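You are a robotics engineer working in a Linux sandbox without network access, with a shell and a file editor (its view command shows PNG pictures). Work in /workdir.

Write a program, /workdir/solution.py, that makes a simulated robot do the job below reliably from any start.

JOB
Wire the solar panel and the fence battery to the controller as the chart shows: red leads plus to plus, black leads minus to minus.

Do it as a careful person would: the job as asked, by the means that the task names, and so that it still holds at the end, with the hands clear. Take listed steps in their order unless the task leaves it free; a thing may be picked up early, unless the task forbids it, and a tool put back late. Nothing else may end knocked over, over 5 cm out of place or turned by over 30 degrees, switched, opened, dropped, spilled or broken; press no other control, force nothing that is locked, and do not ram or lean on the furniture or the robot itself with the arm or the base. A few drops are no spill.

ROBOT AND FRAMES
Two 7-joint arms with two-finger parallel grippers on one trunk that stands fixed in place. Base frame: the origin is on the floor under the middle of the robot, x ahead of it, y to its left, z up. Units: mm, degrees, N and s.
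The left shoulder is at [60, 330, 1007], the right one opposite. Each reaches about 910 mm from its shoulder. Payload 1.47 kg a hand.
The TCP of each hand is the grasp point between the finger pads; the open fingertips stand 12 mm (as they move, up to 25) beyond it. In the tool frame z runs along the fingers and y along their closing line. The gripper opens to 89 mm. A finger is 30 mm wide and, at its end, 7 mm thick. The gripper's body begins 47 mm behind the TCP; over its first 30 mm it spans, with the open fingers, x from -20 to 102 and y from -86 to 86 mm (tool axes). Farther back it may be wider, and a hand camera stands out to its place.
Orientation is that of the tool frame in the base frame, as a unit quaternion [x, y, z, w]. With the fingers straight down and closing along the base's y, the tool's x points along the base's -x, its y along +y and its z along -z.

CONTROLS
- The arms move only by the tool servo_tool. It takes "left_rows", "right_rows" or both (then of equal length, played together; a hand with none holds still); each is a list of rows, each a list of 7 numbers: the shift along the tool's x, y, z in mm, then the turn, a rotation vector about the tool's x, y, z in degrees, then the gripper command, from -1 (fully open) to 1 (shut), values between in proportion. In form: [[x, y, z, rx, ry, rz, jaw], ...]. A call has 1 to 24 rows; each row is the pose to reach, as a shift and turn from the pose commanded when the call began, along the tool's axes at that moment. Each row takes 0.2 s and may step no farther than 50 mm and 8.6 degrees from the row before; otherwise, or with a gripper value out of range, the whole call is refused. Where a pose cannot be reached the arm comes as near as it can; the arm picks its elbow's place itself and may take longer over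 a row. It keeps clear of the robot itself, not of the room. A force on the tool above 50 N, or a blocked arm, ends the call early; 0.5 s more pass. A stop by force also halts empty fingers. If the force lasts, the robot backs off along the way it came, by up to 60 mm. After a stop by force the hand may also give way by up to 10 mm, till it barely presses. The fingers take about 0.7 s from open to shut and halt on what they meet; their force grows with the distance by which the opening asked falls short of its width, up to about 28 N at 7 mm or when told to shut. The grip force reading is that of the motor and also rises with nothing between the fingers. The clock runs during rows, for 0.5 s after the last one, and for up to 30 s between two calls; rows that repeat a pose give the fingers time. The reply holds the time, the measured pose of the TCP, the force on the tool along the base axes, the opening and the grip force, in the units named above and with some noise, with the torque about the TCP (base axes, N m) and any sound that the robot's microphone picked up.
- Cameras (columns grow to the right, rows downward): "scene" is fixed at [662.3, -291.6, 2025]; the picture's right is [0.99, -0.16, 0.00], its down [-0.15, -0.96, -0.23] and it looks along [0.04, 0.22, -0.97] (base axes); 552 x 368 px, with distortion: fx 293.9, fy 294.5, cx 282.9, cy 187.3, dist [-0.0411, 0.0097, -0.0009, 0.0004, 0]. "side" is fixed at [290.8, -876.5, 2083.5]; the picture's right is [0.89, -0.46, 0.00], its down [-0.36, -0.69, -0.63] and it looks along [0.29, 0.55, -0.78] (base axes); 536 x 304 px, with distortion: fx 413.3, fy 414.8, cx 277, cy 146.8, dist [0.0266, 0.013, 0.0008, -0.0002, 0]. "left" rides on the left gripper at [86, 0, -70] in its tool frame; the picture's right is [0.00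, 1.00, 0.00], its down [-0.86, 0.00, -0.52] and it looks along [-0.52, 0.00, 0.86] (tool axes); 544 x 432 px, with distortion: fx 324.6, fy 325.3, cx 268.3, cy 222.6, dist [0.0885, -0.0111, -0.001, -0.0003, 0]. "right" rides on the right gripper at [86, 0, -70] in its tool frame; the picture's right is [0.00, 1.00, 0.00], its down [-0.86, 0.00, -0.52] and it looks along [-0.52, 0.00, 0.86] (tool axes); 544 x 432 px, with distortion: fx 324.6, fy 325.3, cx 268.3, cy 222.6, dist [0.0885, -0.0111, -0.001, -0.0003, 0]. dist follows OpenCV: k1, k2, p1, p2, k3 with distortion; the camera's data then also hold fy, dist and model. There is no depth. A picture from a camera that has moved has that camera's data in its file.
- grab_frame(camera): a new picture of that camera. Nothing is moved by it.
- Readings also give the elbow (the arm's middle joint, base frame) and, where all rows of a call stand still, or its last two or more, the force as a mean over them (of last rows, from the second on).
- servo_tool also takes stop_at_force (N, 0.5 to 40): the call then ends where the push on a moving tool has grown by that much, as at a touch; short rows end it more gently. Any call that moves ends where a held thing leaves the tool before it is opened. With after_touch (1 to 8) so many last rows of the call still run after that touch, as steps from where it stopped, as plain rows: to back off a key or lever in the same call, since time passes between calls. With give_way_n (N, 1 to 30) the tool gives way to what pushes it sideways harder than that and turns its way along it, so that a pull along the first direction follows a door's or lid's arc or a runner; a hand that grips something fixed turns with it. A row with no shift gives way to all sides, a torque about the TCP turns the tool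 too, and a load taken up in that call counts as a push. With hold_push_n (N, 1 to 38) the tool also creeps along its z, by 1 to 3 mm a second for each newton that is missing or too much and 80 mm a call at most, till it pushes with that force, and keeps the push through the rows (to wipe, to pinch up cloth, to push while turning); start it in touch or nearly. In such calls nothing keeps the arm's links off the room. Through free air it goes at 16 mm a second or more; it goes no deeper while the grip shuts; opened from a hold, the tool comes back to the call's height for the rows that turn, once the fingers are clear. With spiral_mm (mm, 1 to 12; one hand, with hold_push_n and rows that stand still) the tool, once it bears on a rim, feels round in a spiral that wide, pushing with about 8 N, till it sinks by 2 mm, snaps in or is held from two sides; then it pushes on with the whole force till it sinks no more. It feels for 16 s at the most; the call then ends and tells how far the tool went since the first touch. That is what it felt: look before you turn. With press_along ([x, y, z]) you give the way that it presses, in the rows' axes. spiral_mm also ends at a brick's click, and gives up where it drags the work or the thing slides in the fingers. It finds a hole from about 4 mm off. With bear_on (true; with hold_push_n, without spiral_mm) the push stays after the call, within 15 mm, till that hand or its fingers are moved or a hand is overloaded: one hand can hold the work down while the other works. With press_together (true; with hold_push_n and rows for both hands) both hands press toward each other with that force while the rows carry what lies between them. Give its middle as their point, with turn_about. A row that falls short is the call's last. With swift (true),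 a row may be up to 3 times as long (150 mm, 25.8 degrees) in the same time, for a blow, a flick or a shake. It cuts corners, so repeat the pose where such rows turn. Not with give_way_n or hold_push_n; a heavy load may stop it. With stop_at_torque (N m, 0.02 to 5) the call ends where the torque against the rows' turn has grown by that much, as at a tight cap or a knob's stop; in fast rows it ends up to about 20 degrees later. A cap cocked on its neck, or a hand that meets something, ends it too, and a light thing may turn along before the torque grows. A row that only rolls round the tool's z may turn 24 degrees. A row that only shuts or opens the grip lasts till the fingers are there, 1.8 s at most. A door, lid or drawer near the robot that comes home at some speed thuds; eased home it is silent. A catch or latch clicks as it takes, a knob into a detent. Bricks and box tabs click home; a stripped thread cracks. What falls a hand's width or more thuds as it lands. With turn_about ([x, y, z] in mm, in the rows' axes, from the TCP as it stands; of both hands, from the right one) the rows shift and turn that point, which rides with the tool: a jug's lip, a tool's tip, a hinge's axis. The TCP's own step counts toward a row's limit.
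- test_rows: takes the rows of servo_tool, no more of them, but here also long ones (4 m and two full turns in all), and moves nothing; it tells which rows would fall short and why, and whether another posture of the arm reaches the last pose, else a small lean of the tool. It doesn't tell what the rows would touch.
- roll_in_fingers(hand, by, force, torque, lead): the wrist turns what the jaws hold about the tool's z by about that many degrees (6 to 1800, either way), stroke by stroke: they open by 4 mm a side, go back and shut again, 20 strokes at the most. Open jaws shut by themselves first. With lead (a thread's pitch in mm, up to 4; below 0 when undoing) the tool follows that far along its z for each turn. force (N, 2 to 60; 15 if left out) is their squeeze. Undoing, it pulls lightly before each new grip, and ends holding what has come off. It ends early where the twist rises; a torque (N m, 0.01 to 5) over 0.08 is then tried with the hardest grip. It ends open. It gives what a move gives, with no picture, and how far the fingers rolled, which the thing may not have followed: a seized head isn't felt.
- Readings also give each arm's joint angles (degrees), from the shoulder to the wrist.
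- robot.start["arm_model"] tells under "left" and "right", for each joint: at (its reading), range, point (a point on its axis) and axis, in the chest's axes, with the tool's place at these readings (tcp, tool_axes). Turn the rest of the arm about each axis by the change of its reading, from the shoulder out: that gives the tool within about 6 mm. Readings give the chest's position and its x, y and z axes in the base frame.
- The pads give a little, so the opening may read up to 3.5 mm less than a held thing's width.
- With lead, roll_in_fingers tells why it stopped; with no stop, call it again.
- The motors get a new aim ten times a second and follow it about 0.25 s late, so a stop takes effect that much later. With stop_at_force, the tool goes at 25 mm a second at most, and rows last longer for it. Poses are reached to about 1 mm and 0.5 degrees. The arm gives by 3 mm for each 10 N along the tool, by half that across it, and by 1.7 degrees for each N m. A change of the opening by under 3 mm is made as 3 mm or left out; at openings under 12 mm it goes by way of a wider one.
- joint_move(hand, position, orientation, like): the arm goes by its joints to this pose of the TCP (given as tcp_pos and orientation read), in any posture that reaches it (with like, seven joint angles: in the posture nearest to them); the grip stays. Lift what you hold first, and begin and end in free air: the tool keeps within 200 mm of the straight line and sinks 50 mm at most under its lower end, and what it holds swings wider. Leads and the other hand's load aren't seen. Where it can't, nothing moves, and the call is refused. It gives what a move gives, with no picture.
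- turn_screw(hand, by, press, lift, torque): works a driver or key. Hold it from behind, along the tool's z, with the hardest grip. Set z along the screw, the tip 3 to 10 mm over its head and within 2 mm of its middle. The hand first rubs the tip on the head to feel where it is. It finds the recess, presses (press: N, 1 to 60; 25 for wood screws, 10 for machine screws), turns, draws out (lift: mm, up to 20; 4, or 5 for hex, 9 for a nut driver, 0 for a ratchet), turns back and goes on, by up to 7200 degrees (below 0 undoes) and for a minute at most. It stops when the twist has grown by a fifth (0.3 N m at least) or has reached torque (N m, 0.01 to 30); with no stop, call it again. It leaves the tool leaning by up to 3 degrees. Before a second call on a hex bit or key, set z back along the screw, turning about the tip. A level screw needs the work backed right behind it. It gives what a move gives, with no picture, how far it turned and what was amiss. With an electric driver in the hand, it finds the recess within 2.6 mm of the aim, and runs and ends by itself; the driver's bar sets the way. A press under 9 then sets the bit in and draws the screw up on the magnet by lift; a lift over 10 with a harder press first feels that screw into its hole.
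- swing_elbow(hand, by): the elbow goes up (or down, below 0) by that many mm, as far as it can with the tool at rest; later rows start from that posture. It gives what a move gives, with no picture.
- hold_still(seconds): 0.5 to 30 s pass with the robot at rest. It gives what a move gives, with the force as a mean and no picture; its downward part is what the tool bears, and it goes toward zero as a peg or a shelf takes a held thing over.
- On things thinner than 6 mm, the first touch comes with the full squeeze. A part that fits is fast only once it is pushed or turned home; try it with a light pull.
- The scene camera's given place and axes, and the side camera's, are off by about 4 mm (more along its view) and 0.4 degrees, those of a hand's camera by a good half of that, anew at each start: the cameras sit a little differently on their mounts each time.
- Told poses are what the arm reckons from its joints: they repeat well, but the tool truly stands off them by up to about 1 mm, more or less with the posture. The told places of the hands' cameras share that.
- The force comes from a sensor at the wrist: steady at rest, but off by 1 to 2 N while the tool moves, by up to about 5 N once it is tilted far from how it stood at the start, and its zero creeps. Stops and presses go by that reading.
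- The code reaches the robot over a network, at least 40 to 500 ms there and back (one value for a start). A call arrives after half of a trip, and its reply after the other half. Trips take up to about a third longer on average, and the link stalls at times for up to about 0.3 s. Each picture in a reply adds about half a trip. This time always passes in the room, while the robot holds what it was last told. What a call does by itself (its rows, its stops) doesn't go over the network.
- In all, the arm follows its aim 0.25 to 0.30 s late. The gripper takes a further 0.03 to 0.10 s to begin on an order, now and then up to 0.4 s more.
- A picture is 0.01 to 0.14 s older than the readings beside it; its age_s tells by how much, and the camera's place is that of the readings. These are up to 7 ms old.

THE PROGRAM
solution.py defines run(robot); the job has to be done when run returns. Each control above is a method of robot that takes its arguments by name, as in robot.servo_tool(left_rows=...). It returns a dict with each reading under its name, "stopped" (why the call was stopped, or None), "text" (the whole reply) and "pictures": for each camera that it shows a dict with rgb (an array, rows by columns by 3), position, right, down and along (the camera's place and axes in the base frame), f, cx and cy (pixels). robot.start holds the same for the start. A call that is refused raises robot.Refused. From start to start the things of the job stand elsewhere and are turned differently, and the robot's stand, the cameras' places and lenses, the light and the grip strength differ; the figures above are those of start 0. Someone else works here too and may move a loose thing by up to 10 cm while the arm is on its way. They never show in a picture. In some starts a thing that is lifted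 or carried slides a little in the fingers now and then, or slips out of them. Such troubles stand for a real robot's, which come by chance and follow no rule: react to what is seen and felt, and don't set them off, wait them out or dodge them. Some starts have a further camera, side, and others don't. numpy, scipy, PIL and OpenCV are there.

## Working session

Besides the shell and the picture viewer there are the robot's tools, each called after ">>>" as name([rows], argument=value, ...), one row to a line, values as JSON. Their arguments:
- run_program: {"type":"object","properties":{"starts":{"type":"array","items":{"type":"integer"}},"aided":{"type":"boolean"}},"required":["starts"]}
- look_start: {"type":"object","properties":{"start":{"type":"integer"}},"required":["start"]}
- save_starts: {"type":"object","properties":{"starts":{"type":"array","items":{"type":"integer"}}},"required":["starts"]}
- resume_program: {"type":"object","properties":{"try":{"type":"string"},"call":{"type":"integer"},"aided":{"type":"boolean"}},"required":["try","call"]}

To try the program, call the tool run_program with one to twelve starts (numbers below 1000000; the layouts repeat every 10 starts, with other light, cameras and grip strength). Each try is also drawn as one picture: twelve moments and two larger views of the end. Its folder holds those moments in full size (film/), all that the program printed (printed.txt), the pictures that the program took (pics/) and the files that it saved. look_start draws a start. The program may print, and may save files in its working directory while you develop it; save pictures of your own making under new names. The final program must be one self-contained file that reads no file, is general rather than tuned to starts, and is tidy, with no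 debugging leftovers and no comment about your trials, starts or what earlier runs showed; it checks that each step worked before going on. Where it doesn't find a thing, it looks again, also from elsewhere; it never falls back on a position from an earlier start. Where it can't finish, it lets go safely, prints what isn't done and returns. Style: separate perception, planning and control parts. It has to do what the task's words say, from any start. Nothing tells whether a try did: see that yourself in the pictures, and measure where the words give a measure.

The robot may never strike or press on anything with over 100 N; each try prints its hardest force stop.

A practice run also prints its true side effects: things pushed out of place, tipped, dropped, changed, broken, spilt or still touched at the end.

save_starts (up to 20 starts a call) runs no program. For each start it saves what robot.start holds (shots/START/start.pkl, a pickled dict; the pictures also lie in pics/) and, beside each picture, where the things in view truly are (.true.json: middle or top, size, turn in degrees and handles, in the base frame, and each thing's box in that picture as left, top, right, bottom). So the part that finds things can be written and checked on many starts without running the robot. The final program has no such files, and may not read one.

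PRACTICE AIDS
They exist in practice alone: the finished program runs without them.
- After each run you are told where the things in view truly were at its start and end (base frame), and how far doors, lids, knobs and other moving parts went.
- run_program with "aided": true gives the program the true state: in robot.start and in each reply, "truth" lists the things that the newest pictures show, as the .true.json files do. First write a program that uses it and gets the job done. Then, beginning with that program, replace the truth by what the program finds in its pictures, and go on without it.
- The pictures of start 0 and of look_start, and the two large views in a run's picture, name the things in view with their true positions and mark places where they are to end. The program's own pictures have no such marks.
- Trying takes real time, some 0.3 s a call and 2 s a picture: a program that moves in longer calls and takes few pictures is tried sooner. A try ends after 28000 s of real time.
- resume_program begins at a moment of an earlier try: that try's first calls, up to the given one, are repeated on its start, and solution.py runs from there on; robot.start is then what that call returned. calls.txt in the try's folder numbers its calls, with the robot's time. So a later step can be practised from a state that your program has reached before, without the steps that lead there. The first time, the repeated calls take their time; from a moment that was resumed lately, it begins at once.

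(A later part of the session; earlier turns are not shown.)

```bash
cd /workdir && cat src/e_control.py src/f_job.py
```

```text
# ============================================================================
# Control
# ============================================================================

GUARD_FORCE = 12.0          # ends any slow move near the things on the bench
SLIDE_FORCE = 36.0          # more than it takes to slide the battery
IN_HOLE = 4.5               # a pin that has gone this far past the socket's face is in the hole
PUSH_STEPS = [(18, 0)] * 7 + [(20, rock) for rock in (2, 0, -2, 0, 4, 4, 0, -4, -4, 0)] + [
    (26, rock) for rock in (0, 3, 6, 6, 3, 0, -3, -6, -6, -3, 0, 0)]        # each a force and a tilt about the pin


class Setback(Exception):
    """A step has not worked out; the job recovers from it and tries again."""


class Arm:
    """One arm with its gripper and camera, and their latest readings."""

    def __init__(self, robot, side):
        self.robot, self.side = robot, side
        self.name = 'left' if side == LEFT else 'right'
        self.asked_opening = FULL_OPENING
        self.mount_error = np.zeros(3)
        self.read(robot.start)

    def read(self, reply):
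        self.reply = reply
        self.frame = Rotation.from_quat(reply[f'{self.name}_orientation']).as_matrix()
        self.pose = HandPose(np.array(reply[f'{self.name}_tcp_pos'], float),
                             float(wrapped(heading_of(self.frame[:, 1]) + 90.0)),
                             float(np.degrees(np.arctan2(self.frame[2, 0], -self.frame[2, 2]))))
        self.force = np.array(reply[f'{self.name}_ft_force'], float)
        self.elbow = np.array(reply[f'{self.name}_elbow'], float)
        self.opening = reply[f'{self.name}_width']

    def call(self, control, **arguments):
        try:
            self.read(control(**arguments))
        except self.robot.Refused as refusal:
            raise Setback(f'a move was refused ({refusal})') from None

    def move(self, *poses, step=36.0, rest=0, **options):
        """Pass through poses; False if the move was stopped or fell short."""
        way = waypoints([self.pose, *poses], step, 7.0) + [poses[-1] if poses else self.pose] * rest
        jaw = 1 - 2 * self.asked_opening / FULL_OPENING
        for first in range(0, len(way), 24):
            part = way[first:first + 24]
            rows = [[*((pose.tcp - self.pose.tcp) @ self.frame).tolist(),
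                     *Rotation.from_matrix(self.frame.T @ pose.frame).as_rotvec(degrees=True).tolist(), jaw]
                    for pose in part]
            self.call(self.robot.servo_tool, **{f'{self.name}_rows': rows}, **options)
            if self.reply['stopped'] or np.linalg.norm(self.pose.tcp - part[-1].tcp) > 12:
                return False
        return True

    def shift(self, shift, **options):
        return self.move(self.pose.shifted(shift), **options)

    def go(self, *poses, **options):
        """Pass through poses, and take it as a setback if that fails."""
        if not self.move(*poses, **options):
            raise Setback('the hand met something' if self.reply['stopped'] else 'the arm fell short of its goal')

    def creep(self, *poses):
        self.go(*poses, step=20, stop_at_force=GUARD_FORCE)

    def travel(self, goal, obstacles, bench):
        """Take the empty hand to a pose over the bench, in legs after each of which the elbow is set back."""
        shape = hand_boxes(max(self.opening, self.asked_opening))
        for leg in waypoints([self.pose, *route([self.pose, goal], self.side, shape, obstacles, bench + TRAVEL_HEIGHT)],
                             200, 40):
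            self.go(leg)
            correction = elbow_correction(self.elbow, self.pose, self.side)
            if abs(correction) > 25:
                self.call(self.robot.swing_elbow, hand=self.name, by=correction)

    def swing(self, pose):
        """Go by the joints to a pose in free air, with the elbow out so that the wrist stays bent."""
        turn = azimuth(pose.tcp, self.side)
        self.call(self.robot.joint_move, hand=self.name, position=pose.tcp.tolist(),
                  orientation=Rotation.from_matrix(pose.frame).as_quat().tolist(),
                  like=[-self.side * turn - 95, 60, 118, 135, -70, 70, self.side * (pose.heading - turn) + 50])

    def grip(self, opening):
        self.asked_opening = opening
        self.move(rest=2)

    @property
    def holds_plug(self):
        return self.asked_opening == 0 and abs(self.opening - PLUG_WIDTH) < 2.5

    def look(self):
        picture = self.robot.grab_frame(camera=self.name)['pictures'][self.name]
        return View(picture, self.pose.tcp, self.frame, self.opening, self.mount_error)

    def calibrate(self, views):
        """Correct the camera's place, in these views and all later ones, by where they show the open fingers."""
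        error, _ = mount_error(views)
        self.mount_error = self.mount_error + error
        for view in views:
            view.position = view.position + view.tool @ error


def take(arm, grasp, obstacles, bench, lift):
    """Come down on a grasp until the fingertips touch, rise by lift and shut; gives the height over the plan's."""
    arm.asked_opening = grasp.opening
    arm.travel(grasp.pose.at_height(bench + TRAVEL_HEIGHT), obstacles, bench)
    arm.creep(grasp.pose.shifted(18 * UP))
    arm.move(grasp.pose.shifted(-7 * UP), step=2, stop_at_force=4)
    if arm.pose.tcp[2] - grasp.pose.tcp[2] > 6:
        raise Setback('the fingers came down on something')
    arm.shift(lift * UP)
    arm.grip(0)
    return arm.pose.tcp[2] - grasp.pose.tcp[2]


def let_go(arm, opening, away):
    """Open the fingers a little and draw the hand off."""
    arm.grip(opening)
    arm.shift(away, step=20)


class Insertion:
    """Seats a held plug by feel, given the pose at which its pin's tip meets the mouth of the socket."""

    def __init__(self, arm, touch, mouth):
        self.arm, self.touch = arm, touch
        self.ahead = direction(touch.heading)
        self.tip = (mouth - touch.tcp) @ touch.frame
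        self.unloaded = arm.force

    @property
    def depth(self):
        return (self.arm.pose.tcp - self.touch.tcp) @ self.ahead

    @property
    def push(self):
        return (self.unloaded - self.arm.force) @ self.ahead

    def carry_out(self):
        """True if the plug has snapped in and stays there."""
        self.arm.creep(self.touch.shifted(-18 * self.ahead), self.touch.shifted(-5 * self.ahead))
        self.unloaded = self.arm.force
        self.arm.move(self.touch.shifted(7 * self.ahead), step=1.5, stop_at_force=7)
        snapped = self.find_hole() and self.push_home()
        self.ease_off()
        return snapped and self.holds_against_pull()

    def press(self, force, rock=0.0):
        """One small step toward a push of this force, giving way to side loads and tilted about the pin by rock."""
        arm = self.arm
        sideways = arm.force - self.unloaded + self.push * self.ahead
        tip = (arm.pose.tcp + arm.frame @ self.tip + np.clip(0.3 * sideways, -1.2, 1.2)
               + np.clip(0.5 * (force - self.push), -1, 2) * self.ahead)
        heading, tilt = self.touch.heading, self.touch.tilt + rock
        arm.move(HandPose(tip - tool_frame(heading, tilt) @ self.tip, heading, tilt), step=1, rest=2)

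    def ease_off(self):
        self.arm.shift(-0.35 * max(self.push, 0) * self.ahead, step=2, rest=2)

    def find_hole(self):
        """Let the pin slide into the hole, or else feel round for it."""
        for width in (None, 4, 10):
            if width is not None:
                self.ease_off()
                self.arm.move(rest=2, hold_push_n=9, spiral_mm=width, press_along=(self.ahead @ self.arm.frame).tolist())
            for _ in range(3):
                if self.depth < IN_HOLE:
                    self.press(11)
            if self.depth >= IN_HOLE:
                return True
        return False

    def push_home(self):
        """Push ever harder, and rock a plug that binds, until it is heard to snap in."""
        for force, rock in PUSH_STEPS:
            if 'snap' in self.arm.reply['text'] or self.depth > 22 or not self.arm.holds_plug:
                break
            self.press(force, rock)
        return 'snap' in self.arm.reply['text']

    def holds_against_pull(self):
        start = self.depth
        self.arm.shift(-(3 + 0.35 * max(self.push, 0)) * self.ahead, step=1, rest=2)
        held = start - self.depth < 2.2 and self.push < -1.5
        self.arm.shift(3 * self.ahead, step=1.5)
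        return held


def slide_battery(arm, push, obstacles, bench):
    """Make a push and draw the hand off again."""
    states = push.states
    start = push.hand_pose(states[0], short=12)
    arm.asked_opening = push.opening
    arm.travel(start.at_height(bench + TRAVEL_HEIGHT), obstacles, bench)
    arm.creep(start)
    end = push.hand_pose(states[-1])
    arm.move(*[push.hand_pose(state) for state in states], stop_at_force=SLIDE_FORCE)
    for _ in range(3):      # the arm gives under the load, so the hand lags
        if arm.reply['stopped'] or level_distance(arm.pose.tcp, end.tcp) < 3 or np.linalg.norm(arm.force) > SLIDE_FORCE:
            break
        arm.move(end, step=5, stop_at_force=SLIDE_FORCE - 10)
    back = arm.pose.shifted(-12 * direction(arm.pose.heading))
    for _ in range(3):
        if level_distance(arm.pose.tcp, back.tcp) > 3:
            arm.move(back, step=7)


# ============================================================================
# The job
# ============================================================================

DEVICE_ON = {LEFT: 'panel', RIGHT: 'battery'}
COLOURS_ON = {LEFT: ('black', 'red'), RIGHT: ('red', 'black')}      # the inner sockets first
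ATTEMPTS = 10               # for each lead, in each round
ROUNDS = 3
CLEAR_LEAD = 1.15           # the score above which a lead is taken as found


@dataclass(frozen=True)
class Terminal:
    """One of the eight sockets: the side whose arm and leads serve it, its colour and the device it is on."""
    side: int
    colour: str
    kind: str

    def __str__(self):
        pair = f' {DEVICE_ON[self.side]}' if self.kind == 'controller' else ''
        return f"the {self.kind}'s{pair} {'plus' if self.colour == 'red' else 'minus'} socket"


def terminals(side, colour):
    return [Terminal(side, colour, kind) for kind in ('controller', DEVICE_ON[side])]


TERMINALS = [terminal for side in (RIGHT, LEFT) for colour in COLOURS_ON[side] for terminal in terminals(side, colour)]


class Job:
    """What is known of the bench, and the steps that wire it."""

    def __init__(self, robot):
        self.arms = {side: Arm(robot, side) for side in (LEFT, RIGHT)}
        self.devices = {}
        self.seated = set()
        self.bench = None

    # ---- What is known -----------------------------------------------------

    def socket(self, terminal):
        return self.devices[terminal.kind].socket(terminal.colour, terminal.side if terminal.kind == 'controller' else 0)

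    def seated_plugs(self, side, colour):
        return [self.socket(end).seated_plug for end in terminals(side, colour) if end in self.seated]

    def device_boxes(self, *but):
        return np.vstack([device.boxes for kind, device in self.devices.items() if kind not in but])

    @property
    def obstacles(self):
        return np.vstack([self.device_boxes(), *(self.socket(end).seated_plug.boxes for end in self.seated)])

    def clutter(self, leads, colour):
        others = [lead.points for other, lead in leads.items() if other != colour]
        return Clutter(self.obstacles, [plug for lead in leads.values() for plug in lead.plugs],
                       np.vstack([np.zeros((0, 3)), *others]))

    @property
    def bench_front(self):
        return self.devices['controller'].face[0] - WORK_STRIP

    def place(self, ahead, left, up=0.0):
        """A point measured from the bench under the middle of the controller's face."""
        return at_height(self.devices['controller'].face, self.bench) + (ahead, left, up)

    # ---- Looking -----------------------------------------------------------

    def survey(self):
        """Find the three devices and the bench's height, and calibrate both cameras on the way."""
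        for attempt in range(3):
            back, up, skew = -25.0 * attempt, 40.0 * attempt, (0, 15, -15)[attempt]
            views = {}
            for side, spots in ((LEFT, ((510, 200, -15), (530, 20, -25))), (RIGHT, ((510, -230, 10), (530, -50, 20)))):
                arm = self.arms[side]
                views[side] = []
                for x, y, heading in spots:
                    arm.go(camera_pose((x + back, y, 1040 + up), heading + skew, 50))
                    views[side].append(arm.look())
                self.park(arm)
                arm.calibrate(views[side] + [arm.look()])
            controller = find_devices(views[LEFT], np.arange(700.0, 861.0, 8.0)).get('controller')
            if controller is None:
                continue
            self.bench = controller.face[2] + 3 - SOCKET_HEIGHT
            heights = [self.bench + SOCKET_HEIGHT]
            found = {side: find_devices(views[side], heights) for side in views}
            self.devices = {**self.devices, **found[RIGHT], **found[LEFT]}
            if len(self.devices) == 3:
                return
        missing = {'controller', 'panel', 'battery'} - set(self.devices)
        raise Setback(f"cannot find the {' or the '.join(sorted(missing))}")

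    def look_at(self, arm, target, headings, tilts, distances):
        """A view of a target from the first pose that suits, or None if none does."""
        pose = view_pose(target, arm.side, self.device_boxes(), headings, tilts, distances)
        if pose is None:
            return None
        arm.asked_opening = FULL_OPENING
        arm.travel(pose, self.obstacles, self.bench)
        return arm.look()

    def find_battery(self):
        """Measure the battery's pose afresh, since it stands loose."""
        arm, known = self.arms[RIGHT], self.devices['battery']
        looks = [(known.face, known.heading)] + [(self.place(x, y, SOCKET_HEIGHT), heading) for x, y, heading in (
            (-40, -220, 0), (-60, -120, 25), (0, -300, -25), (-60, -120, -25), (60, -260, 25))]
        for target, heading in looks:
            view = self.look_at(arm, target, (heading, 0), (58, 48), (290, 350))
            if view is not None:
                battery = tracked_battery(view, known) or find_devices([view], [known.face[2]]).get('battery')
                if battery is not None:
                    self.devices['battery'] = battery
                    return
        raise Setback('cannot find the battery')

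    def bench_map(self, view, colour, middle, reach):
        seated = [self.socket(end).seated_plug for end in self.seated]
        front = self.bench_front - 15
        area = (max(middle[0] - reach, front - 70), middle[0] + reach, middle[1] - reach, middle[1] + reach)
        return BenchMap(view, colour, self.bench, front, self.device_boxes(), seated, area)

    def find_leads(self, side, wanted):
        """The leads of a side by colour, looking from more places until the wanted ones show."""
        spots = [(-100, 390), (40, 390), (-110, 200), (-130, 520), (130, 300), (-120, 40)]
        if any(self.seated_plugs(side, colour) for colour in wanted):
            spots.insert(0, (-110, 240))
        leads, maps = {}, []
        for count, (x, y) in enumerate(spots, 1):
            target = self.place(x, side * y)
            view = self.look_at(self.arms[side], target, (0, -side * 25, side * 25), (33, 42), (380, 320))
            for colour in COLOURS_ON[side] if view is not None else ():
                maps.append(self.bench_map(view, colour, target, 330))
                seated = self.seated_plugs(side, colour)
                lead = maps[-1].seated_lead(*seated) if len(seated) == 2 else maps[-1].lead(*seated)
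                if lead is not None and lead.score > (leads[colour].score if colour in leads else CLEAR_LEAD):
                    leads[colour] = lead
            if all(colour in leads and (count > 1 or leads[colour].score > 1.45) for colour in wanted):
                return leads
        for colour in set(wanted) - set(leads):
            parts = [chart.partial_lead(*self.seated_plugs(side, colour)) for chart in maps if chart.colour == colour]
            parts = [part for part in parts if part is not None and part.score > 0.4]
            if parts:
                leads[colour] = max(parts, key=lambda part: part.score)
        return leads

    def hover(self, arm, colour, point, heading, attempt):
        """The map of a near view of a point that is about to be grasped; each attempt looks from another side."""
        heading = heading + (0, 30, -30)[attempt % 3]
        view = self.look_at(arm, point, (heading, 0, -arm.side * 40), (33, 45, 55), (245, 300, 360))
        if view is None:
            raise Setback('there is no place from which to look closely')
        return self.bench_map(view, colour, point, 70)

    def check_sockets(self, side):
        """Look at the sockets of a side and forget any plug that is not in its socket after all."""
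        arm = self.arms[side]
        for kind in ('controller', DEVICE_ON[side]):
            doubtful = [end for end in self.seated if end.side == side and end.kind == kind]
            for turn in (0, 30, -30):
                if not doubtful:
                    break
                socket = self.socket(doubtful[0])
                view = self.look_at(arm, socket.seated_plug.middle, (socket.heading + turn,), (48, 56), (240, 300))
                doubtful = [end for end in doubtful if view is None or not plug_is_seated(view, self.socket(end))]
            self.seated.difference_update(doubtful)

    # ---- Making room -------------------------------------------------------

    def line_up_battery(self):
        """Slide the battery beside the controller if it stands in the way, after taking leads out of its path."""
        arm = self.arms[RIGHT]
        for attempt in range(7):
            self.find_battery()
            pushes = battery_pushes(self.devices['battery'], self.devices['controller'],
                                    self.device_boxes('battery'), self.bench_front)
            if not pushes:
                return
            sweep = np.vstack([battery_boxes(push.states[1:]) for push in pushes])
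            loose = [colour for colour in COLOURS_ON[RIGHT] if not self.seated_plugs(RIGHT, colour)]
            leads = self.find_leads(RIGHT, loose)
            in_path = [colour for colour in loose if colour in leads and point_gaps(leads[colour].points, sweep).min() < 3]
            if in_path and attempt < 4:
                self.relay(arm, in_path[0], leads[in_path[0]], self.clutter(leads, in_path[0]), sweep)
            else:
                slide_battery(arm, pushes[0], self.obstacles, self.bench)
                self.devices['battery'] = battery_at(pushes[0].states[-1])
                self.rise(arm, TRAVEL_HEIGHT)

    def relay(self, arm, colour, lead, clutter, *keep_clear):
        """Lift a lead and lay it down where its plugs are easy to take, and clear of some further boxes."""
        side = arm.side
        for handle in handles(lead):
            grasp = handle.point[0] > self.bench_front and handle_grasp(handle, side, clutter, self.bench)
            if grasp:
                break
        else:
            raise Setback(f'the {colour} lead cannot be reached')
        home = at_height(self.socket(terminals(side, colour)[1]).mouth, self.bench) + (-45, side * 60, 0)
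        avoided = Clutter(np.vstack([clutter.obstacles, *keep_clear]), clutter.plugs, clutter.cords)
        laying = laying_poses(laying_place(home, handle, lead.anchor, avoided, self.bench_front), handle, grasp, side)
        take(arm, grasp, self.obstacles, self.bench, lift=0.8)
        if not 0.8 < arm.opening < (2 * CORD_WIDTH - 2 if handle.plug is None else grasp.opening):
            raise Setback(f'the fingers missed the {colour} lead')
        lifted = reachable(arm.pose.shifted(min(handle.hang, 110) * UP), side)
        arm.creep(lifted, *route([lifted, laying[0]], side, hand_boxes(arm.opening), self.obstacles,
                                 self.bench + handle.hang + 35), *laying[1:])
        let_go(arm, arm.opening + 20, 40 * UP)

    # ---- Wiring ------------------------------------------------------------

    def wire(self, side, colour):
        """Seat both plugs of a lead, trying again after each setback."""
        arm = self.arms[side]
        for attempt in range(ATTEMPTS):
            open_ends = [end for end in terminals(side, colour) if end not in self.seated]
            if not open_ends:
                return
            try:
                self.unwind(arm)
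                if side == RIGHT:
                    self.line_up_battery()
                self.connect(arm, open_ends[0], attempt)
            except Setback as setback:
                print(f'Setback at {open_ends[0]}: {setback}')
                self.recover(arm)
                self.check_sockets(side)

    def connect(self, arm, terminal, attempt):
        """Bring a loose plug into a socket, or else lay its lead out so that the next attempt can."""
        side, colour = terminal.side, terminal.colour
        leads = self.find_leads(side, [colour])
        if colour not in leads:
            raise Setback(f'cannot find the {colour} lead')
        lead, clutter = leads[colour], self.clutter(leads if attempt < ATTEMPTS - 2 else {colour: leads[colour]}, colour)
        for plug in sorted(lead.plugs, key=lambda plug: side * plug.middle[1]):
            grasp = plug.middle[0] > self.bench_front and plug_grasp(plug, side, clutter.without(plug))
            if grasp:
                break
        else:
            self.relay(arm, colour, lead, clutter)
            return
        near = self.hover(arm, colour, plug.middle, plug.heading, attempt).plug_near(plug)
        if near.score < 0.5:
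            raise Setback(f'the {colour} plug is not where it was seen')
        grasp = plug_grasp(near, side, clutter.without(plug)) or grasp
        rise = take(arm, grasp, self.obstacles, self.bench, lift=1.5)
        if not arm.holds_plug:
            raise Setback(f'the fingers missed the {colour} plug')
        socket, tilt = self.socket(terminal), grasp.pose.tilt
        poses = [arm.pose, socket_view_pose(socket)]
        if lead.anchor is None:
            poses = tow_poses(arm.pose, socket, side, self.devices[DEVICE_ON[side]], self.bench)
        arm.creep(*route(poses, side, held_shape(tilt), self.obstacles, self.bench + CARRY_HEIGHT))
        self.insert(arm, socket, tilt, rise)
        self.seated.add(terminal)
        let_go(arm, 24, 60 * UP - 15 * direction(socket.heading))

    def insert(self, arm, socket, tilt, rise):
        """Line the held plug up with a socket by sight and seat it; look again if the first try fails."""
        level = grip_pose(Plug(np.zeros(3), 0.0), tilt).shifted(rise * UP)
        for _ in range(2):
            if not arm.holds_plug:
                raise Setback('the plug has slipped out of the fingers')
            view = arm.look()
            frame = arm.frame @ level.frame.T
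            offset = held_plug_offset(view, arm.pose.tcp - frame @ level.tcp, frame)
            seen = find_socket(view, socket)
            if seen is None or offset is None:
                raise Setback('the socket is not where it was seen' if seen is None else 'the held plug does not show')
            middle = seen.mouth - level_frame(seen.heading) @ (offset + (PLUG_TIP - 1, 0, -rise))
            if Insertion(arm, grip_pose(Plug(middle, seen.heading), tilt), seen.mouth).carry_out():
                return
            arm.go(arm.pose.shifted(-30 * direction(seen.heading)), step=4, stop_at_force=35)
            arm.creep(socket_view_pose(seen))
        raise Setback('the plug does not go home')

    # ---- Resting and recovering --------------------------------------------

    def rise(self, arm, height):
        if arm.pose.tcp[2] < self.bench + height:
            arm.move(reachable(arm.pose.at_height(self.bench + height), arm.side), step=25)

    def unwind(self, arm):
        """Bring the arm back to its plain posture, high over its side of the bench."""
        self.rise(arm, 260)
        arm.swing(HandPose(self.place(-170, arm.side * 300, 270), 0.0, 33.0))

    def park(self, arm):
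        if self.bench is not None:
            self.rise(arm, 260)
        arm.swing(HandPose(np.array([450.0, arm.side * 450.0, 1050.0]), arm.side * 10.0, 20.0))

    def recover(self, arm):
        """Lay down whatever the hand holds, open it and lift it clear."""
        try:
            if arm.holds_plug and arm.pose.tcp[2] > self.bench + 45:
                back = arm.pose.shifted(-np.clip(arm.pose.tcp[0] - self.bench_front - 65, 0, 30) * direction(0.0))
                arm.move(back, step=10, stop_at_force=GUARD_FORCE)
            if arm.asked_opening == 0:
                if arm.opening > 0.8:
                    arm.move(HandPose(at_height(arm.pose.tcp, self.bench + 32), arm.pose.heading,
                                      min(arm.pose.tilt, 30.0)), step=15, stop_at_force=5)
                arm.grip(26)
            self.rise(arm, TRAVEL_HEIGHT)
        except Setback as setback:
            print(f'Setback while letting go: {setback}')

    def carry_out(self):
        for arm in self.arms.values():
            self.park(arm)
        self.survey()
        for _ in range(ROUNDS):
            for side in (RIGHT, LEFT):
                if any(end.side == side and end not in self.seated for end in TERMINALS):
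                    for colour in COLOURS_ON[side]:
                        self.wire(side, colour)
                    self.check_sockets(side)
                    self.park(self.arms[side])
            if self.seated.issuperset(TERMINALS):
                return


def run(robot):
    job = Job(robot)
    try:
        job.carry_out()
    except Setback as setback:
        print(f'Giving up: {setback}')
        for arm in job.arms.values():
            job.recover(arm)
    empty = [str(terminal) for terminal in TERMINALS if terminal not in job.seated]
    print(f"Not done: no plug in {', '.join(empty)}." if empty else 'Done: all eight plugs are seated.')
```

```bash
cd /workdir && cat src/b_perception.py src/c_leads.py; cat dev.py; cat build.sh
```

```text
# ============================================================================
# Perception
# ============================================================================

class View:
    """A hand camera's picture, the colour cues drawn from it and what the fingers hide."""

    def __init__(self, picture, tcp, tool, opening, mount_error):
        self.tcp, self.tool = tcp, tool
        self.position = picture['position'] + tool @ mount_error
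        self.axes = np.array([picture['right'], picture['down'], picture['along']], float)
        self.axes /= np.linalg.norm(self.axes, axis=1, keepdims=True)
        self.focal = np.array([picture['f'], picture.get('fy', picture['f'])])
        self.centre = np.array([picture['cx'], picture['cy']])
        self.distortion = np.array(picture.get('dist', np.zeros(5)), float)
        r, g, b = cv2.split(cv2.GaussianBlur(np.asarray(picture['rgb'], np.float32), (0, 0), 0.6))
        total = r + g + b + 30
        self.light = np.log(np.maximum(r, np.maximum(g, b)) + 10)
        self.red = (r - np.maximum(g, b)) / total
        self.yellow = (np.minimum(r, g) - b) / total
        self.green = (g - r) / total
        self.clear = np.ones_like(r)
        self.clear = self.clear_of(placed(hand_boxes(opening)[:4], tcp, tool))

    def project(self, points):
        local = (points - self.position) @ self.axes.T
        plane = np.clip(local[..., :2] / np.maximum(local[..., 2:], 1.0), -1.5, 1.5)
        x, y = plane[..., 0], plane[..., 1]
        k1, k2, p1, p2, k3 = self.distortion
        r2 = x * x + y * y
        radial = 1 + r2 * (k1 + r2 * (k2 + r2 * k3))
        bent = np.stack([x * radial + 2 * p1 * x * y + p2 * (r2 + 2 * x * x),
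                         y * radial + 2 * p2 * x * y + p1 * (r2 + 2 * y * y)], axis=-1)
        return bent * self.focal + self.centre

    def point_at(self, pixel, height):
        """Where a pixel's ray meets a level plane."""
        plane = ((np.asarray(pixel, float) - self.centre) / self.focal).reshape(1, 1, 2)
        ray = np.append(cv2.undistortPoints(plane, np.eye(3), self.distortion).ravel(), 1.0) @ self.axes
        return self.position + ray * (height - self.position[2]) / ray[2]

    def sample(self, points, *images):
        """The images' values where an array (rows, columns, 3) of points shows; 0 outside the picture."""
        pixels = self.project(points).astype(np.float32)
        return [cv2.remap(image, pixels, None, cv2.INTER_LINEAR) for image in images]

    def clear_of(self, boxes):
        """A mask that is 1 where neither the fingers nor these boxes show."""
        clear = self.clear.copy()
        for outline in self.project(corners(boxes)):
            cv2.fillConvexPoly(clear, cv2.convexHull(np.round(outline).astype(np.int32)), 0)
        return cv2.erode(clear, np.ones((3, 3)), borderValue=0)

    def blobs(self, mask, least):
        """The middles of a mask's patches of at least so many pixels, the largest first."""
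        _, _, stats, middles = cv2.connectedComponentsWithStats((mask & (self.clear > 0)).astype(np.uint8))
        areas = stats[1:, cv2.CC_STAT_AREA]
        return [middles[1 + i] for i in np.argsort(-areas) if areas[i] >= least]


def spread(poses, local):
    """Model points at each of many poses (x, y, z, heading): an array (poses, points, 3)."""
    ahead, left = direction(poses[:, 3])[:, None], direction(poses[:, 3] + 90.0)[:, None]
    return poses[:, None, :3] + local[:, :1] * ahead + local[:, 1:2] * left + local[:, 2:] * UP


def best_pose(score, pose, steps, counts):
    """The best of a grid of poses around one, with so many steps to each side, and its score."""
    offsets = [step * np.arange(-count, count + 1) for step, count in zip(steps, counts)]
    poses = np.asarray(pose, float) + np.stack(np.meshgrid(*offsets), axis=-1).reshape(-1, len(steps))
    scores = score(poses)
    return poses[scores.argmax()], scores.max()


def polished(score, pose, steps, rounds=3):
    """A pose refined on ever finer grids, and its score; a step of 0 keeps that coordinate."""
    steps = np.array(steps, float)
    value = -np.inf
    for _ in range(rounds):
        for _ in range(8):
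            before = value
            pose, value = best_pose(score, pose, steps, np.where(steps > 0, 2, 0))
            if value <= before:
                break
        steps /= 2
    return pose, value


def outline(*edges):
    """Points along straight edges (start, end, outward normal, count), and the normal at each."""
    points = np.vstack([np.linspace(start, end, count) for start, end, _, count in edges])
    normals = np.vstack([np.tile(normal, (count, 1)) for _, _, normal, count in edges])
    return points, normals.astype(float)


# ---- The camera's place on its mount ---------------------------------------

OPEN_FINGER_EDGES = outline(*[edge for s in (1, -1) for edge in (
    ((16, s * 47, 11.7), (16, s * 50, 11.7), (0, 0, 1), 6),
    ((16, s * 51.4, 10), (16, s * 51.4, 1), (0, s, 0), 6),
    ((11, s * 44.4, 11), (-9, s * 44.4, 11), (0, -s, 0), 6),
    ((-14, s * 44.4, 6), (-14, s * 44.4, -13), (0, -s, 0), 6))])


def mount_error(views):
    """How far the camera truly sits from its told place (tool frame), from where the open fingers show."""
    points, normals = OPEN_FINGER_EDGES

    def scorer(band):
        def score(errors):
            total = 0.0
            for view in views:
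                inner, outer = (view.sample(view.tcp + (points + k * band * normals - errors[:, None]) @ view.tool.T,
                                            view.light)[0] for k in (-1, 1))
                total += np.tanh(np.abs(outer - inner) / 0.5).mean(axis=1)
            return total / len(views)
        return score

    error, _ = best_pose(scorer(1.5), np.zeros(3), (1, 1, 1), (8, 8, 8))
    return polished(scorer(0.6), error, (0.5, 0.5, 0.5))


# ---- Sockets and devices ---------------------------------------------------

DISC_RADIUS = 13.0
DISC_RIM = np.array([(0, np.sin(a), np.cos(a)) for a in np.radians(np.arange(30, 331, 20))])
PAIR_DISCS = (('red', SOCKET_PITCH / 2), ('black', -SOCKET_PITCH / 2))


def disc_score(views, discs, band):
    """A score, 0 to 1, for poses of a face: how clearly the rims of its discs show."""
    def score(poses):
        total = 0.0
        for view, (colour, offset) in itertools.product(views, discs):
            cue = view.red / 0.15 if colour == 'red' else view.light / -0.45
            (inner, seen_in), (outer, seen_out) = (
                view.sample(spread(poses, DISC_RIM * (DISC_RADIUS + k * band) + (0, offset, 0)), cue, view.clear)
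                for k in (-1, 1))
            total += (np.tanh(inner - outer) * seen_in * seen_out).mean(axis=1)
        return total / (len(views) * len(discs))
    return score


def socket_pairs(view, heights):
    """The poses (x, y, z, heading) of all red discs in a view that have a black one to their right."""
    coarse, fine = disc_score([view], PAIR_DISCS, 3.5), disc_score([view], PAIR_DISCS, 1.5)
    pairs = []
    for pixel in view.blobs(view.red > 0.15, 40)[:20]:
        poses = np.array([[*(view.point_at(pixel, z) - PAIR_DISCS[0][1] * direction(heading + 90.0)), heading]
                          for z in heights for heading in np.arange(-180.0, 180.0, 5.0)])
        facing = np.einsum('ij,ij->i', poses[:, :3] - view.position, direction(poses[:, 3])) > 30
        pose, _ = polished(coarse, poses[(coarse(poses) * facing).argmax()], (1.5, 1.5, 0, 3), 2)
        pose, value = polished(fine, pose, (0.8, 0.8, 0, 1.5), 2)
        if value > 0.55:
            pairs.append((value, pose))
    return [pose for _, pose in sorted(pairs, key=lambda pair: -pair[0])]


def device_behind(view, pose):
    """The device that a socket pair belongs to, told by its colours; None if they are unclear."""
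    def colours(points):
        return view.sample(spread(pose[None], np.array(points, float)), view.yellow, view.green, view.clear)

    yellow, _, seen = colours([(0, y, z) for y in (-45, 0, 45) for z in (-22, -10, 5)])
    if np.median(yellow) > 0.1:
        return Device('battery', pose[:3], pose[3])
    greens = {}
    for pair in (LEFT, 0, RIGHT):
        _, green, seen = colours([(x, y - pair * 100, 50) for x in (6, 12, 18) for y in (-12, 0, 12)])
        greens[pair] = np.median(green) > 0.05 if seen.min() > 0.5 else None
    if greens[0] is None or (greens[0] and bool(greens[LEFT]) == bool(greens[RIGHT])):
        return None
    if not greens[0]:
        return Device('panel', pose[:3], pose[3])
    pair = LEFT if greens[LEFT] else RIGHT
    return Device('controller', pose[:3] - pair * CONTROLLER_PAIR * direction(pose[3] + 90.0), pose[3])


def fitted_device(device, views, free_height=False):
    """A device's pose refined on all its discs in several views."""
    pairs = (LEFT, RIGHT) if device.kind == 'controller' else (0,)
    discs = [(colour, pair * CONTROLLER_PAIR + offset) for pair in pairs for colour, offset in PAIR_DISCS]
    pose = [*device.face, device.heading]
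    for band, size in ((3.5, 2.0), (2.5, 1.0), (1.5, 0.8)):
        pose, _ = polished(disc_score(views, discs, band), pose, (size, size, size * free_height, size))
    return Device(device.kind, pose[:3], pose[3])


def find_devices(views, heights):
    """The devices that the views show, by kind. Given several socket heights to try, it measures that too."""
    found = {}
    for view in views:
        for pose in socket_pairs(view, heights):
            device = device_behind(view, pose)
            if device is not None:
                found.setdefault(device.kind, device)
    return {kind: fitted_device(device, views, len(heights) > 1) for kind, device in found.items()}


def find_socket(view, socket):
    """A free socket's pose refined from a near view; None if it is not about where it should be."""
    discs = [(socket.colour, 0.0)]
    pose, _ = best_pose(disc_score([view], discs, 3.0), [*socket.mouth, socket.heading], (1.5, 2, 0, 0), (5, 6, 0, 0))
    pose, value = polished(disc_score([view], discs, 1.5), pose, (0.8, 0.8, 0, 0))
    return Socket(pose[:3], socket.heading, socket.colour) if value > 0.45 else None


def tracked_battery(view, battery):
    """The battery found again near where it stood, also with plugs in its sockets; None if it is not there."""
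    discs = disc_score([view], PAIR_DISCS, 3.5)

    def score(poses):
        beside = spread(poses, np.array([(0, y, z) for y in (-45, 45) for z in (-12, 5)], float))
        return discs(poses) * (np.median(view.sample(beside, view.yellow)[0], axis=1) > 0.08)

    for count in (4, 52):
        pose, value = max((best_pose(score, [*battery.face, battery.heading + turn], (2.5, 2.5, 0, 0),
                                     (count, count, 0, 0)) for turn in np.arange(-40.0, 41.0, 10.0)),
                          key=lambda result: result[1])
        found = fitted_device(Device('battery', pose[:3], pose[3]), [view])
        if value > 0.3 and disc_score([view], PAIR_DISCS, 1.5)(np.array([[*found.face, found.heading]]))[0] > 0.45:
            return found
    return None
# ---- Plugs and cords -------------------------------------------------------

CELL = 1.5
BODY_EDGES = outline(*[edge for s in (1, -1) for edge in (
    ((-13, s * 7, 0), (11, s * 7, 0), (0, s, 0), 10),
    ((PLUG_NOSE, s * 3.5, 0), (PLUG_NOSE, s * 5, 0), (1, 0, 0), 3),
    ((-15, s * 5.5, 0), (-15, s * 5.5, 0), (-1, 0, 0), 1))])
BOOT_EDGES = outline(*[((-17, s * 4.2, 0), (-26, s * 3.2, 0), (0, s, 0), 4) for s in (1, -1)])
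PIN_EDGES = outline(*[((16, s * 2, 0), (25, s * 2, 0), (0, s, 0), 4) for s in (1, -1)])
NOSE_EDGES = outline(*[edge for s in (1, -1) for edge in (
    ((PLUG_NOSE, s * 3, 5.5), (PLUG_NOSE, s * 5, 5.5), (1, 0, 0), 4),
    ((PLUG_NOSE - 2, s * 7, 5.5), (PLUG_NOSE - 4, s * 7, 5.5), (0, s, 0), 2),
    ((PLUG_NOSE + 3, s * 2, 0), (PLUG_TIP - 1, s * 2, 0), (0, s, 0), 5))])
PAST_NOSE_EDGES = outline(*[edge for s in (1, -1) for edge in (
    ((PLUG_NOSE + 2.5, s * 7, 5.5), (PLUG_NOSE + 6, s * 7, 5.5), (0, s, 0), 3),
    ((PLUG_TIP + 2, s * 2, 0), (PLUG_TIP + 5, s * 2, 0), (0, s, 0), 3))])
SEATED_EDGES = outline(*[edge for s in (1, -1) for edge in (
    ((-13, s * 7, 3), (2, s * 7, 3), (0, s, 0), 6),
    ((-19, s * 4, 0), (-26, s * 3.2, 0), (0, s, 0), 3))])


def edge_marks(view, poses, edges, lift=0.0, by_colour=False, band=1.2):
    """For each pose and edge point, up to 1: how clearly an edge, or a red one, shows there."""
    points, normals = edges
    inner, middle, outer = (view.sample(spread(poses, points + lift * UP + k * band * normals),
                                        view.red if by_colour else view.light)[0] for k in (-1, 0, 1))
    return np.tanh((inner - outer) / 0.12 if by_colour else (np.abs(inner - middle) + np.abs(middle - outer)) / 0.5)


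def plug_score(view, colour):
    """A score for poses of a lying plug: a clear outline round an even top, which its shadow lacks."""
    red = colour == 'red'
    top = grid_points(np.linspace(-11, 9, 8), np.linspace(-3, 3, 5), PLUG_WIDTH / 2)

    def score(poses):
        points, normals = BODY_EDGES
        outward = spread(poses, normals) - poses[:, None, :3]
        faces_camera = ((view.position - spread(poses, points)) * outward).sum(axis=-1) > 0
        body = np.maximum(edge_marks(view, poses, BODY_EDGES, 6, red),
                          edge_marks(view, poses, BODY_EDGES, -5.5, red) * faces_camera)
        marks = np.hstack([body, edge_marks(view, poses, BOOT_EDGES, 0, red), edge_marks(view, poses, PIN_EDGES)])
        uneven = np.ptp(view.sample(spread(poses, top), view.light)[0].reshape(len(poses), 8, 5), axis=2)
        return marks.mean(axis=1) - 0.3 * np.tanh(uneven / 0.5).mean(axis=1)
    return score


def raised_marks(view, middles, frame, edges, band):
    """For each supposed middle of a plug off the bench, 0 to 1: how clearly these of its edges show, dark or lit."""
    points, normals = edges
    inner, outer = (np.array(view.sample(middles[:, None] + (points + k * band * normals) @ frame.T,
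                                         view.light, view.red)) for k in (-1, 1))
    light, red = np.abs(inner - outer)
    return np.tanh(light / 0.35 + red / 0.2).mean(axis=1)


def held_plug_offset(view, middle, frame):
    """How far a held plug sits ahead and to the left of its supposed middle; None if its nose does not show."""
    def score(offsets):
        middles = middle + offsets @ frame.T
        return (raised_marks(view, middles, frame, NOSE_EDGES, 1.0)
                - 0.6 * raised_marks(view, middles, frame, PAST_NOSE_EDGES, 1.0) - 0.006 * np.abs(offsets[:, 0]))

    offset, value = best_pose(score, np.zeros(3), (0.5, 0.5, 0), (26, 5, 0))
    return offset if value > 0.25 else None


def seated_score(view, socket):
    frame = level_frame(socket.heading)

    def score(offsets):
        return raised_marks(view, socket.seated_plug.middle + offsets @ frame.T, frame, SEATED_EDGES, 1.6)

    return best_pose(score, np.zeros(3), (1, 0.7, 0), (4, 6, 0))[1]


def plug_is_seated(view, socket):
    """Whether a plug stands in a socket."""
    return seated_score(view, socket) > 0.47


class BenchMap:
    """A view redrawn as from straight above, with an 'ink' that marks thin things of one colour."""

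    def __init__(self, view, colour, bench, front, obstacles, seated, area):
        self.view, self.colour, self.bench, self.front = view, colour, bench, front
        self.seated = [self.apparent(plug) for plug in seated]
        self.origin = np.array([area[0], area[2]], float)
        x, y = np.meshgrid(np.arange(area[0], area[1], CELL), np.arange(area[2], area[3], CELL), indexing='ij')
        light, red, self.clear = view.sample(np.dstack([x, y, np.full_like(x, bench + 6)]),
                                             view.light, view.red, view.clear_of(obstacles))
        brush = cv2.getStructuringElement(cv2.MORPH_ELLIPSE, (23, 23))
        ink = np.tanh(np.maximum(cv2.morphologyEx(red, cv2.MORPH_TOPHAT, brush) - 0.04, 0) / 0.12)
        if colour == 'black':
            ink = (1 - ink) * np.tanh(cv2.morphologyEx(light, cv2.MORPH_BLACKHAT, brush) / 0.5)
        self.ink = ink * self.clear

    def apparent(self, plug):
        """Where a plug above the bench shows on the map."""
        middle = self.view.point_at(self.view.project(plug.middle), self.bench + PLUG_WIDTH / 2)
        return Plug(middle, plug.heading)

    def values(self, image, points):
        cells = ((points[..., :2] - self.origin) / CELL)[..., ::-1].astype(np.float32)
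        return cv2.remap(image, np.ascontiguousarray(cells), None, cv2.INTER_LINEAR)

    def stroke_end(self, poses):
        """A score for poses of a plug: ink on its body and cord, and none beside or ahead of it."""
        def ink(points):
            return self.values(self.ink, spread(poses, points))

        ahead = 36 * direction(np.linspace(-65.0, 65.0, 19))
        return (ink(grid_points((-10, -3, 4, 10), (-4, 0, 4))).mean(axis=1)
                + 0.4 * ink(grid_points((-22, -32, -42), (0,))).mean(axis=1)
                - 0.3 * ink(grid_points((-8, 6), (-15, 15))).mean(axis=1) - 0.6 * ink(ahead).max(axis=1))

    def fitted_plug(self, guess):
        outline_score = plug_score(self.view, self.colour)

        def score(poses):
            return outline_score(poses) + 0.25 * self.stroke_end(poses)

        pose, _ = best_pose(score, [*guess.middle, guess.heading], (1.6, 1.6, 0, 7), (8, 8, 0, 3))
        pose, value = polished(score, pose, (0.8, 0.8, 0, 3), 2)
        return Plug(pose[:3], wrapped(pose[3]), float(value))

    def plug_near(self, guess):
        """The best fit of a plug about where one was seen before."""
        rivals = [plug for plug in self.plugs(3) if level_distance(plug.middle, guess.middle) < 30]
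        return max([self.fitted_plug(guess), *rivals], key=lambda plug: plug.score)

    def plugs(self, most=6):
        """The likeliest lying plugs, the best first."""
        cells = np.argwhere(cv2.blur(self.ink, (7, 7))[::2, ::2] > 0.35)
        cells = cells[self.origin[0] + 2 * CELL * cells[:, 0] > self.front][:30000]
        if not len(cells):
            return []
        spots = np.column_stack([self.origin + 2 * CELL * cells, np.full(len(cells), self.bench + PLUG_WIDTH / 2)])
        headings = np.arange(-180.0, 180.0, 15.0)
        answers = np.array([self.stroke_end(np.column_stack([spots, np.full(len(spots), heading)]))
                            for heading in headings])
        best, found = answers.max(axis=0), []
        for plug in self.seated:
            best[level_distance(spots, plug.middle) < 25] = 0
        while len(found) < most and best.max() > 0.45:
            k = best.argmax()
            best[level_distance(spots, spots[k]) < 20] = 0
            found.append(self.fitted_plug(Plug(spots[k], headings[answers[:, k].argmax()])))
        found.sort(key=lambda plug: -plug.score)
        return [plug for k, plug in enumerate(found)
                if all(level_distance(plug.middle, better.middle) > 13 for better in found[:k])]

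    def cord(self, plug, length, goal=None):
        """The cord followed from a plug's boot, to another plug if one is given, and how well it shows."""
        turns = np.array([-24.0, -14.0, -7.0, 0.0, 7.0, 14.0, 24.0])
        paths = at_height(plug.boot, self.bench + CORD_WIDTH / 2)[None, None]
        headings, scores = np.array([plug.heading + 180.0]), np.zeros(1)
        count, ends = int(length / CORD_STEP), []
        for step in range(count + (0 if goal is None else 4)):
            parent = np.repeat(np.arange(len(paths)), len(turns))
            turn = np.tile(turns, len(paths))
            headings = headings[parent] + turn
            tips = paths[parent, -1] + CORD_STEP * direction(headings)
            probes = spread(np.column_stack([tips, headings]),
                            np.array([(x, y, 0.0) for x in (-4, 0) for y in (0, -7, 7)]))
            ink, seen = self.values(self.ink, probes), self.values(self.clear, probes).mean(axis=1)
            scores = scores[parent] + ink @ np.tile([0.5, -0.2, -0.2], 2) + 0.15 * (1 - seen) - (turn / 45) ** 2
            ranks = scores.copy()
            if goal is not None:
                miss = level_distance(tips, goal.boot)
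                ranks -= 0.3 * np.maximum(miss - CORD_STEP * (count + 2 - step), 0)
            order = np.argsort(-ranks)
            cells = np.column_stack([tips[order, :2] // 4, headings[order] % 360 // 12])
            keep = order[np.sort(np.unique(cells, axis=0, return_index=True)[1])[:400]]
            paths = np.concatenate([paths[parent[keep]], tips[keep, None]], axis=1)
            headings, scores = headings[keep], scores[keep]
            if goal is not None and step >= count - 6:
                closed = scores - 0.4 * miss[keep] - 0.05 * np.abs(wrapped(headings - goal.heading))
                ends.append((closed.max() / (step + 1), paths[closed.argmax()]))
        value, path = max(ends, key=lambda end: end[0]) if ends else (scores[0] / count, paths[0])
        return path, value

    def lead(self, anchor=None):
        """The likeliest lead, or None: two loose plugs that a cord joins, or one joined to a seated anchor plug."""
        plugs = [plug for plug in self.plugs() if plug.score > 0.45][:4]
        leads = []
        for loose in itertools.combinations(plugs, 2 if anchor is None else 1):
            goal = loose[1] if anchor is None else self.apparent(anchor)
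            if level_distance(loose[0].boot, goal.boot) < CORD_LENGTH:
                cord, value = self.cord(loose[0], CORD_LENGTH, goal)
                leads.append(Lead(list(loose), cord, value + np.mean([plug.score for plug in loose]), anchor))
        return max(leads, key=lambda lead: lead.score, default=None)

    def seated_lead(self, first, second):
        """The lead between two seated plugs, its cord rising to them from the bench."""
        cord, value = self.cord(self.apparent(first), CORD_LENGTH, self.apparent(second))
        from_end = CORD_STEP * np.minimum(np.arange(len(cord)), np.arange(len(cord))[::-1])
        heights = (SOCKET_HEIGHT - CORD_WIDTH / 2) * np.clip(1.2 - from_end / 100, 0, 1)
        to_camera = self.view.position - cord
        return Lead([], cord + to_camera * (heights / to_camera[:, 2])[:, None], value + 1, second)

    def partial_lead(self, anchor=None):
        """The likeliest lead whose one end does not show, or None: a cord from a loose plug or from the anchor."""
        if anchor is not None:
            cord, value = self.cord(self.apparent(anchor), CORD_LENGTH)
            return Lead([], cord[::-1], value, anchor)
        leads = []
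        for plug in [plug for plug in self.plugs() if plug.score > 0.55][:3]:
            cord, value = self.cord(plug, CORD_LENGTH)
            leads.append(Lead([plug], cord, value + plug.score - 0.7))
        return max(leads, key=lambda lead: lead.score, default=None)



# ---- development tracing ----
import pickle as _pk, time as _tm, traceback as _tb
_LOG=[]; _T={'t':0,'truth':[],'n':0,'pic':0}; _OUT=open('trace.txt','w')
def _p(*a):
    print('%4d %5.0fs'%(_T['n'],_T['t']),*a,file=_OUT,flush=True)
def _f(v):
    if isinstance(v,Plug): return 'P(%s %.0f s%.2f)'%(np.round(v.middle,1),v.heading,v.score)
    if isinstance(v,Lead): return 'L(%s s%.2f)'%(' '.join(map(_f,v.plugs)),v.score)
    if isinstance(v,Device): return '%s(%s %.1f)'%(v.kind,np.round(v.face,1),v.heading)
    if isinstance(v,Socket): return 'S(%s %.1f)'%(np.round(v.mouth,1),v.heading)
    if isinstance(v,HandPose): return 'H(%s %.0f %.0f)'%(np.round(v.tcp),v.heading,v.tilt)
    if isinstance(v,Grasp): return 'G(%s %d)'%(_f(v.pose),v.opening)
    if isinstance(v,Handle): return 'Handle(%s hang %d %s)'%(np.round(v.point),v.hang,'plug' if v.plug else 'cord')
    if isinstance(v,Push): return 'Push(%d %.2f %d)'%(v.turn,v.bend,v.length)
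    if isinstance(v,dict): return '{'+', '.join('%s:%s'%(k,_f(x)) for k,x in v.items())+'}'
    if isinstance(v,(list,tuple)): return '['+', '.join(map(_f,v))+']'
    if isinstance(v,np.ndarray): return str(np.round(v,1)) if v.size<6 else '..'
    if isinstance(v,float): return '%.1f'%v
    if isinstance(v,(str,int,Terminal,bool,np.bool_,type(None))): return str(v)
    return '.'
def _truth():
    return ' '.join('%s%s/%d%s'%(t['name'][0] if 'plug' in t['name'] else 'BAT',[int(c) for c in t['centre']],wrapped(t['yaw']+90),'' if t['tilt'] in(0,90) else '~%d'%t['tilt']) for t in _T['truth'] if 'lead' not in t['name'])
def _wrap(owner,name,before=False,truth=False):
    fn=getattr(owner,name,None) if owner else globals().get(name)
    if fn is None: return
    def w(*a,**k):
        if before: _p('>',name,*[x for x in map(_f,a) if x not in('.','..')])
        r=fn(*a,**k)
        if not before: _p('  ',name,'=',_f(r),('| '+_truth()) if truth else '')
        return r
    setattr(owner,name,w) if owner else globals().__setitem__(name,w)
for _n in 'mount_error find_devices tracked_battery battery_pushes take find_socket held_plug_offset plug_is_seated laying_place'.split(): _wrap(None,_n,truth=_n in('tracked_battery',))
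for _n in 'connect relay check_sockets recover insert'.split(): _wrap(Job,_n,before=True)
_wrap(None,'take',before=True); _wrap(None,'laying_poses',before=True); _wrap(Job,'find_leads',truth=True)
_wrap(BenchMap,'plug_near',truth=True)
Insertion.plug_in=Insertion.carry_out
for _n in 'plug_in find_hole push_home holds_against_pull'.split(): _wrap(Insertion,_n)
Insertion.carry_out=Insertion.plug_in
_call=Arm.call
def _c(s,control,**k):
    _T['n']+=1; _call(s,control,**k); r=s.reply; _T['t']=r['time_s']
    rows=k.get(s.name+'_rows'); heard=[l for l in r['text'].split('\n') if l.startswith('heard')]
    small=rows and max(np.linalg.norm(x[:3]) for x in rows)<12
    if 'by' in k: _p('      elbow by %.0f'%k['by'],'left %.0f'%elbow_correction(s.elbow,s.pose,s.side),'q',np.round(r[s.name+'_joint angles']).astype(int),np.round(s.pose.tcp,1))
    if r['stopped'] or heard or small or np.linalg.norm(s.force)>6:
        _p('      .',np.round(s.pose.tcp,1),'f',s.force,'w',s.opening,(r['stopped'] or '')[:60],*heard,*[x for x in k if x=='spiral_mm'])
Arm.call=_c
_mv=Arm.move
def _m(s,*poses,**k):
    ok=_mv(s,*poses,**k)
    if not ok and not s.reply['stopped']: _p('   SHORT at',_f(s.pose),'q',np.round(s.reply[s.name+'_joint angles']),'goal',_f(list(poses)),[l for l in s.reply['text'].split('\n') if not l.startswith(('left_','right_','time','chest'))])
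    return ok
Arm.move=_m
_rec=Job.recover; _T['set']=0
def _r(s,arm):
    _rec(s,arm); _T['set']+=1
    if _T['set']>=7: raise SystemError('too many setbacks')
Job.recover=_r
def _look(s):
    r=s.robot.grab_frame(camera=s.name); _T['n']+=1; _T['truth']=r.get('truth',[]); _T['pic']+=1; pic=r['pictures'][s.name]
    tag=[f.f_code.co_name for f in [x[0] for x in _tb.walk_stack(_tb.sys._getframe())][1:6] if f.f_code.co_name not in('w','look_at')][0]
    _LOG.append(dict(tag=tag,n=_T['n'],pic=dict(pic),tcp=s.pose.tcp,tool=s.frame,opening=s.opening,err=s.mount_error,truth=_T['truth'],side=s.side))
    _p('   pic',_T['pic'],tag,_f(s.pose),'q',np.round(s.reply[s.name+'_joint angles']).astype(int))
    return View(pic,s.pose.tcp,s.frame,s.opening,s.mount_error)
Arm.look=_look
_run=run; _print=print
def run(robot):
    globals()['print']=lambda *a,**k:(_print(*a,**k),_p('!!',*a)) if 'file' not in k else _print(*a,**k)
    try: _run(robot)
    except SystemError as e: _print(e)
    finally: _pk.dump(_LOG,open('log.pkl','wb')); _print('time',_T['t'],'calls',_T['n'])
#!/bin/bash
cd /workdir; python - "$@" <<'P'
import sys
parts=[open('src/%s.py'%n).read().strip('\n') for n in 'a_parts b_perception c_leads d_planning e_control f_job'.split()]
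s='\n\n\n'.join(parts)+'\n'
for extra in sys.argv[1:]: s+=open(extra).read()
open('solution.py','w').write(s); compile(s,'solution.py','exec'); print(len(s.split('\n')),'lines')
P
```

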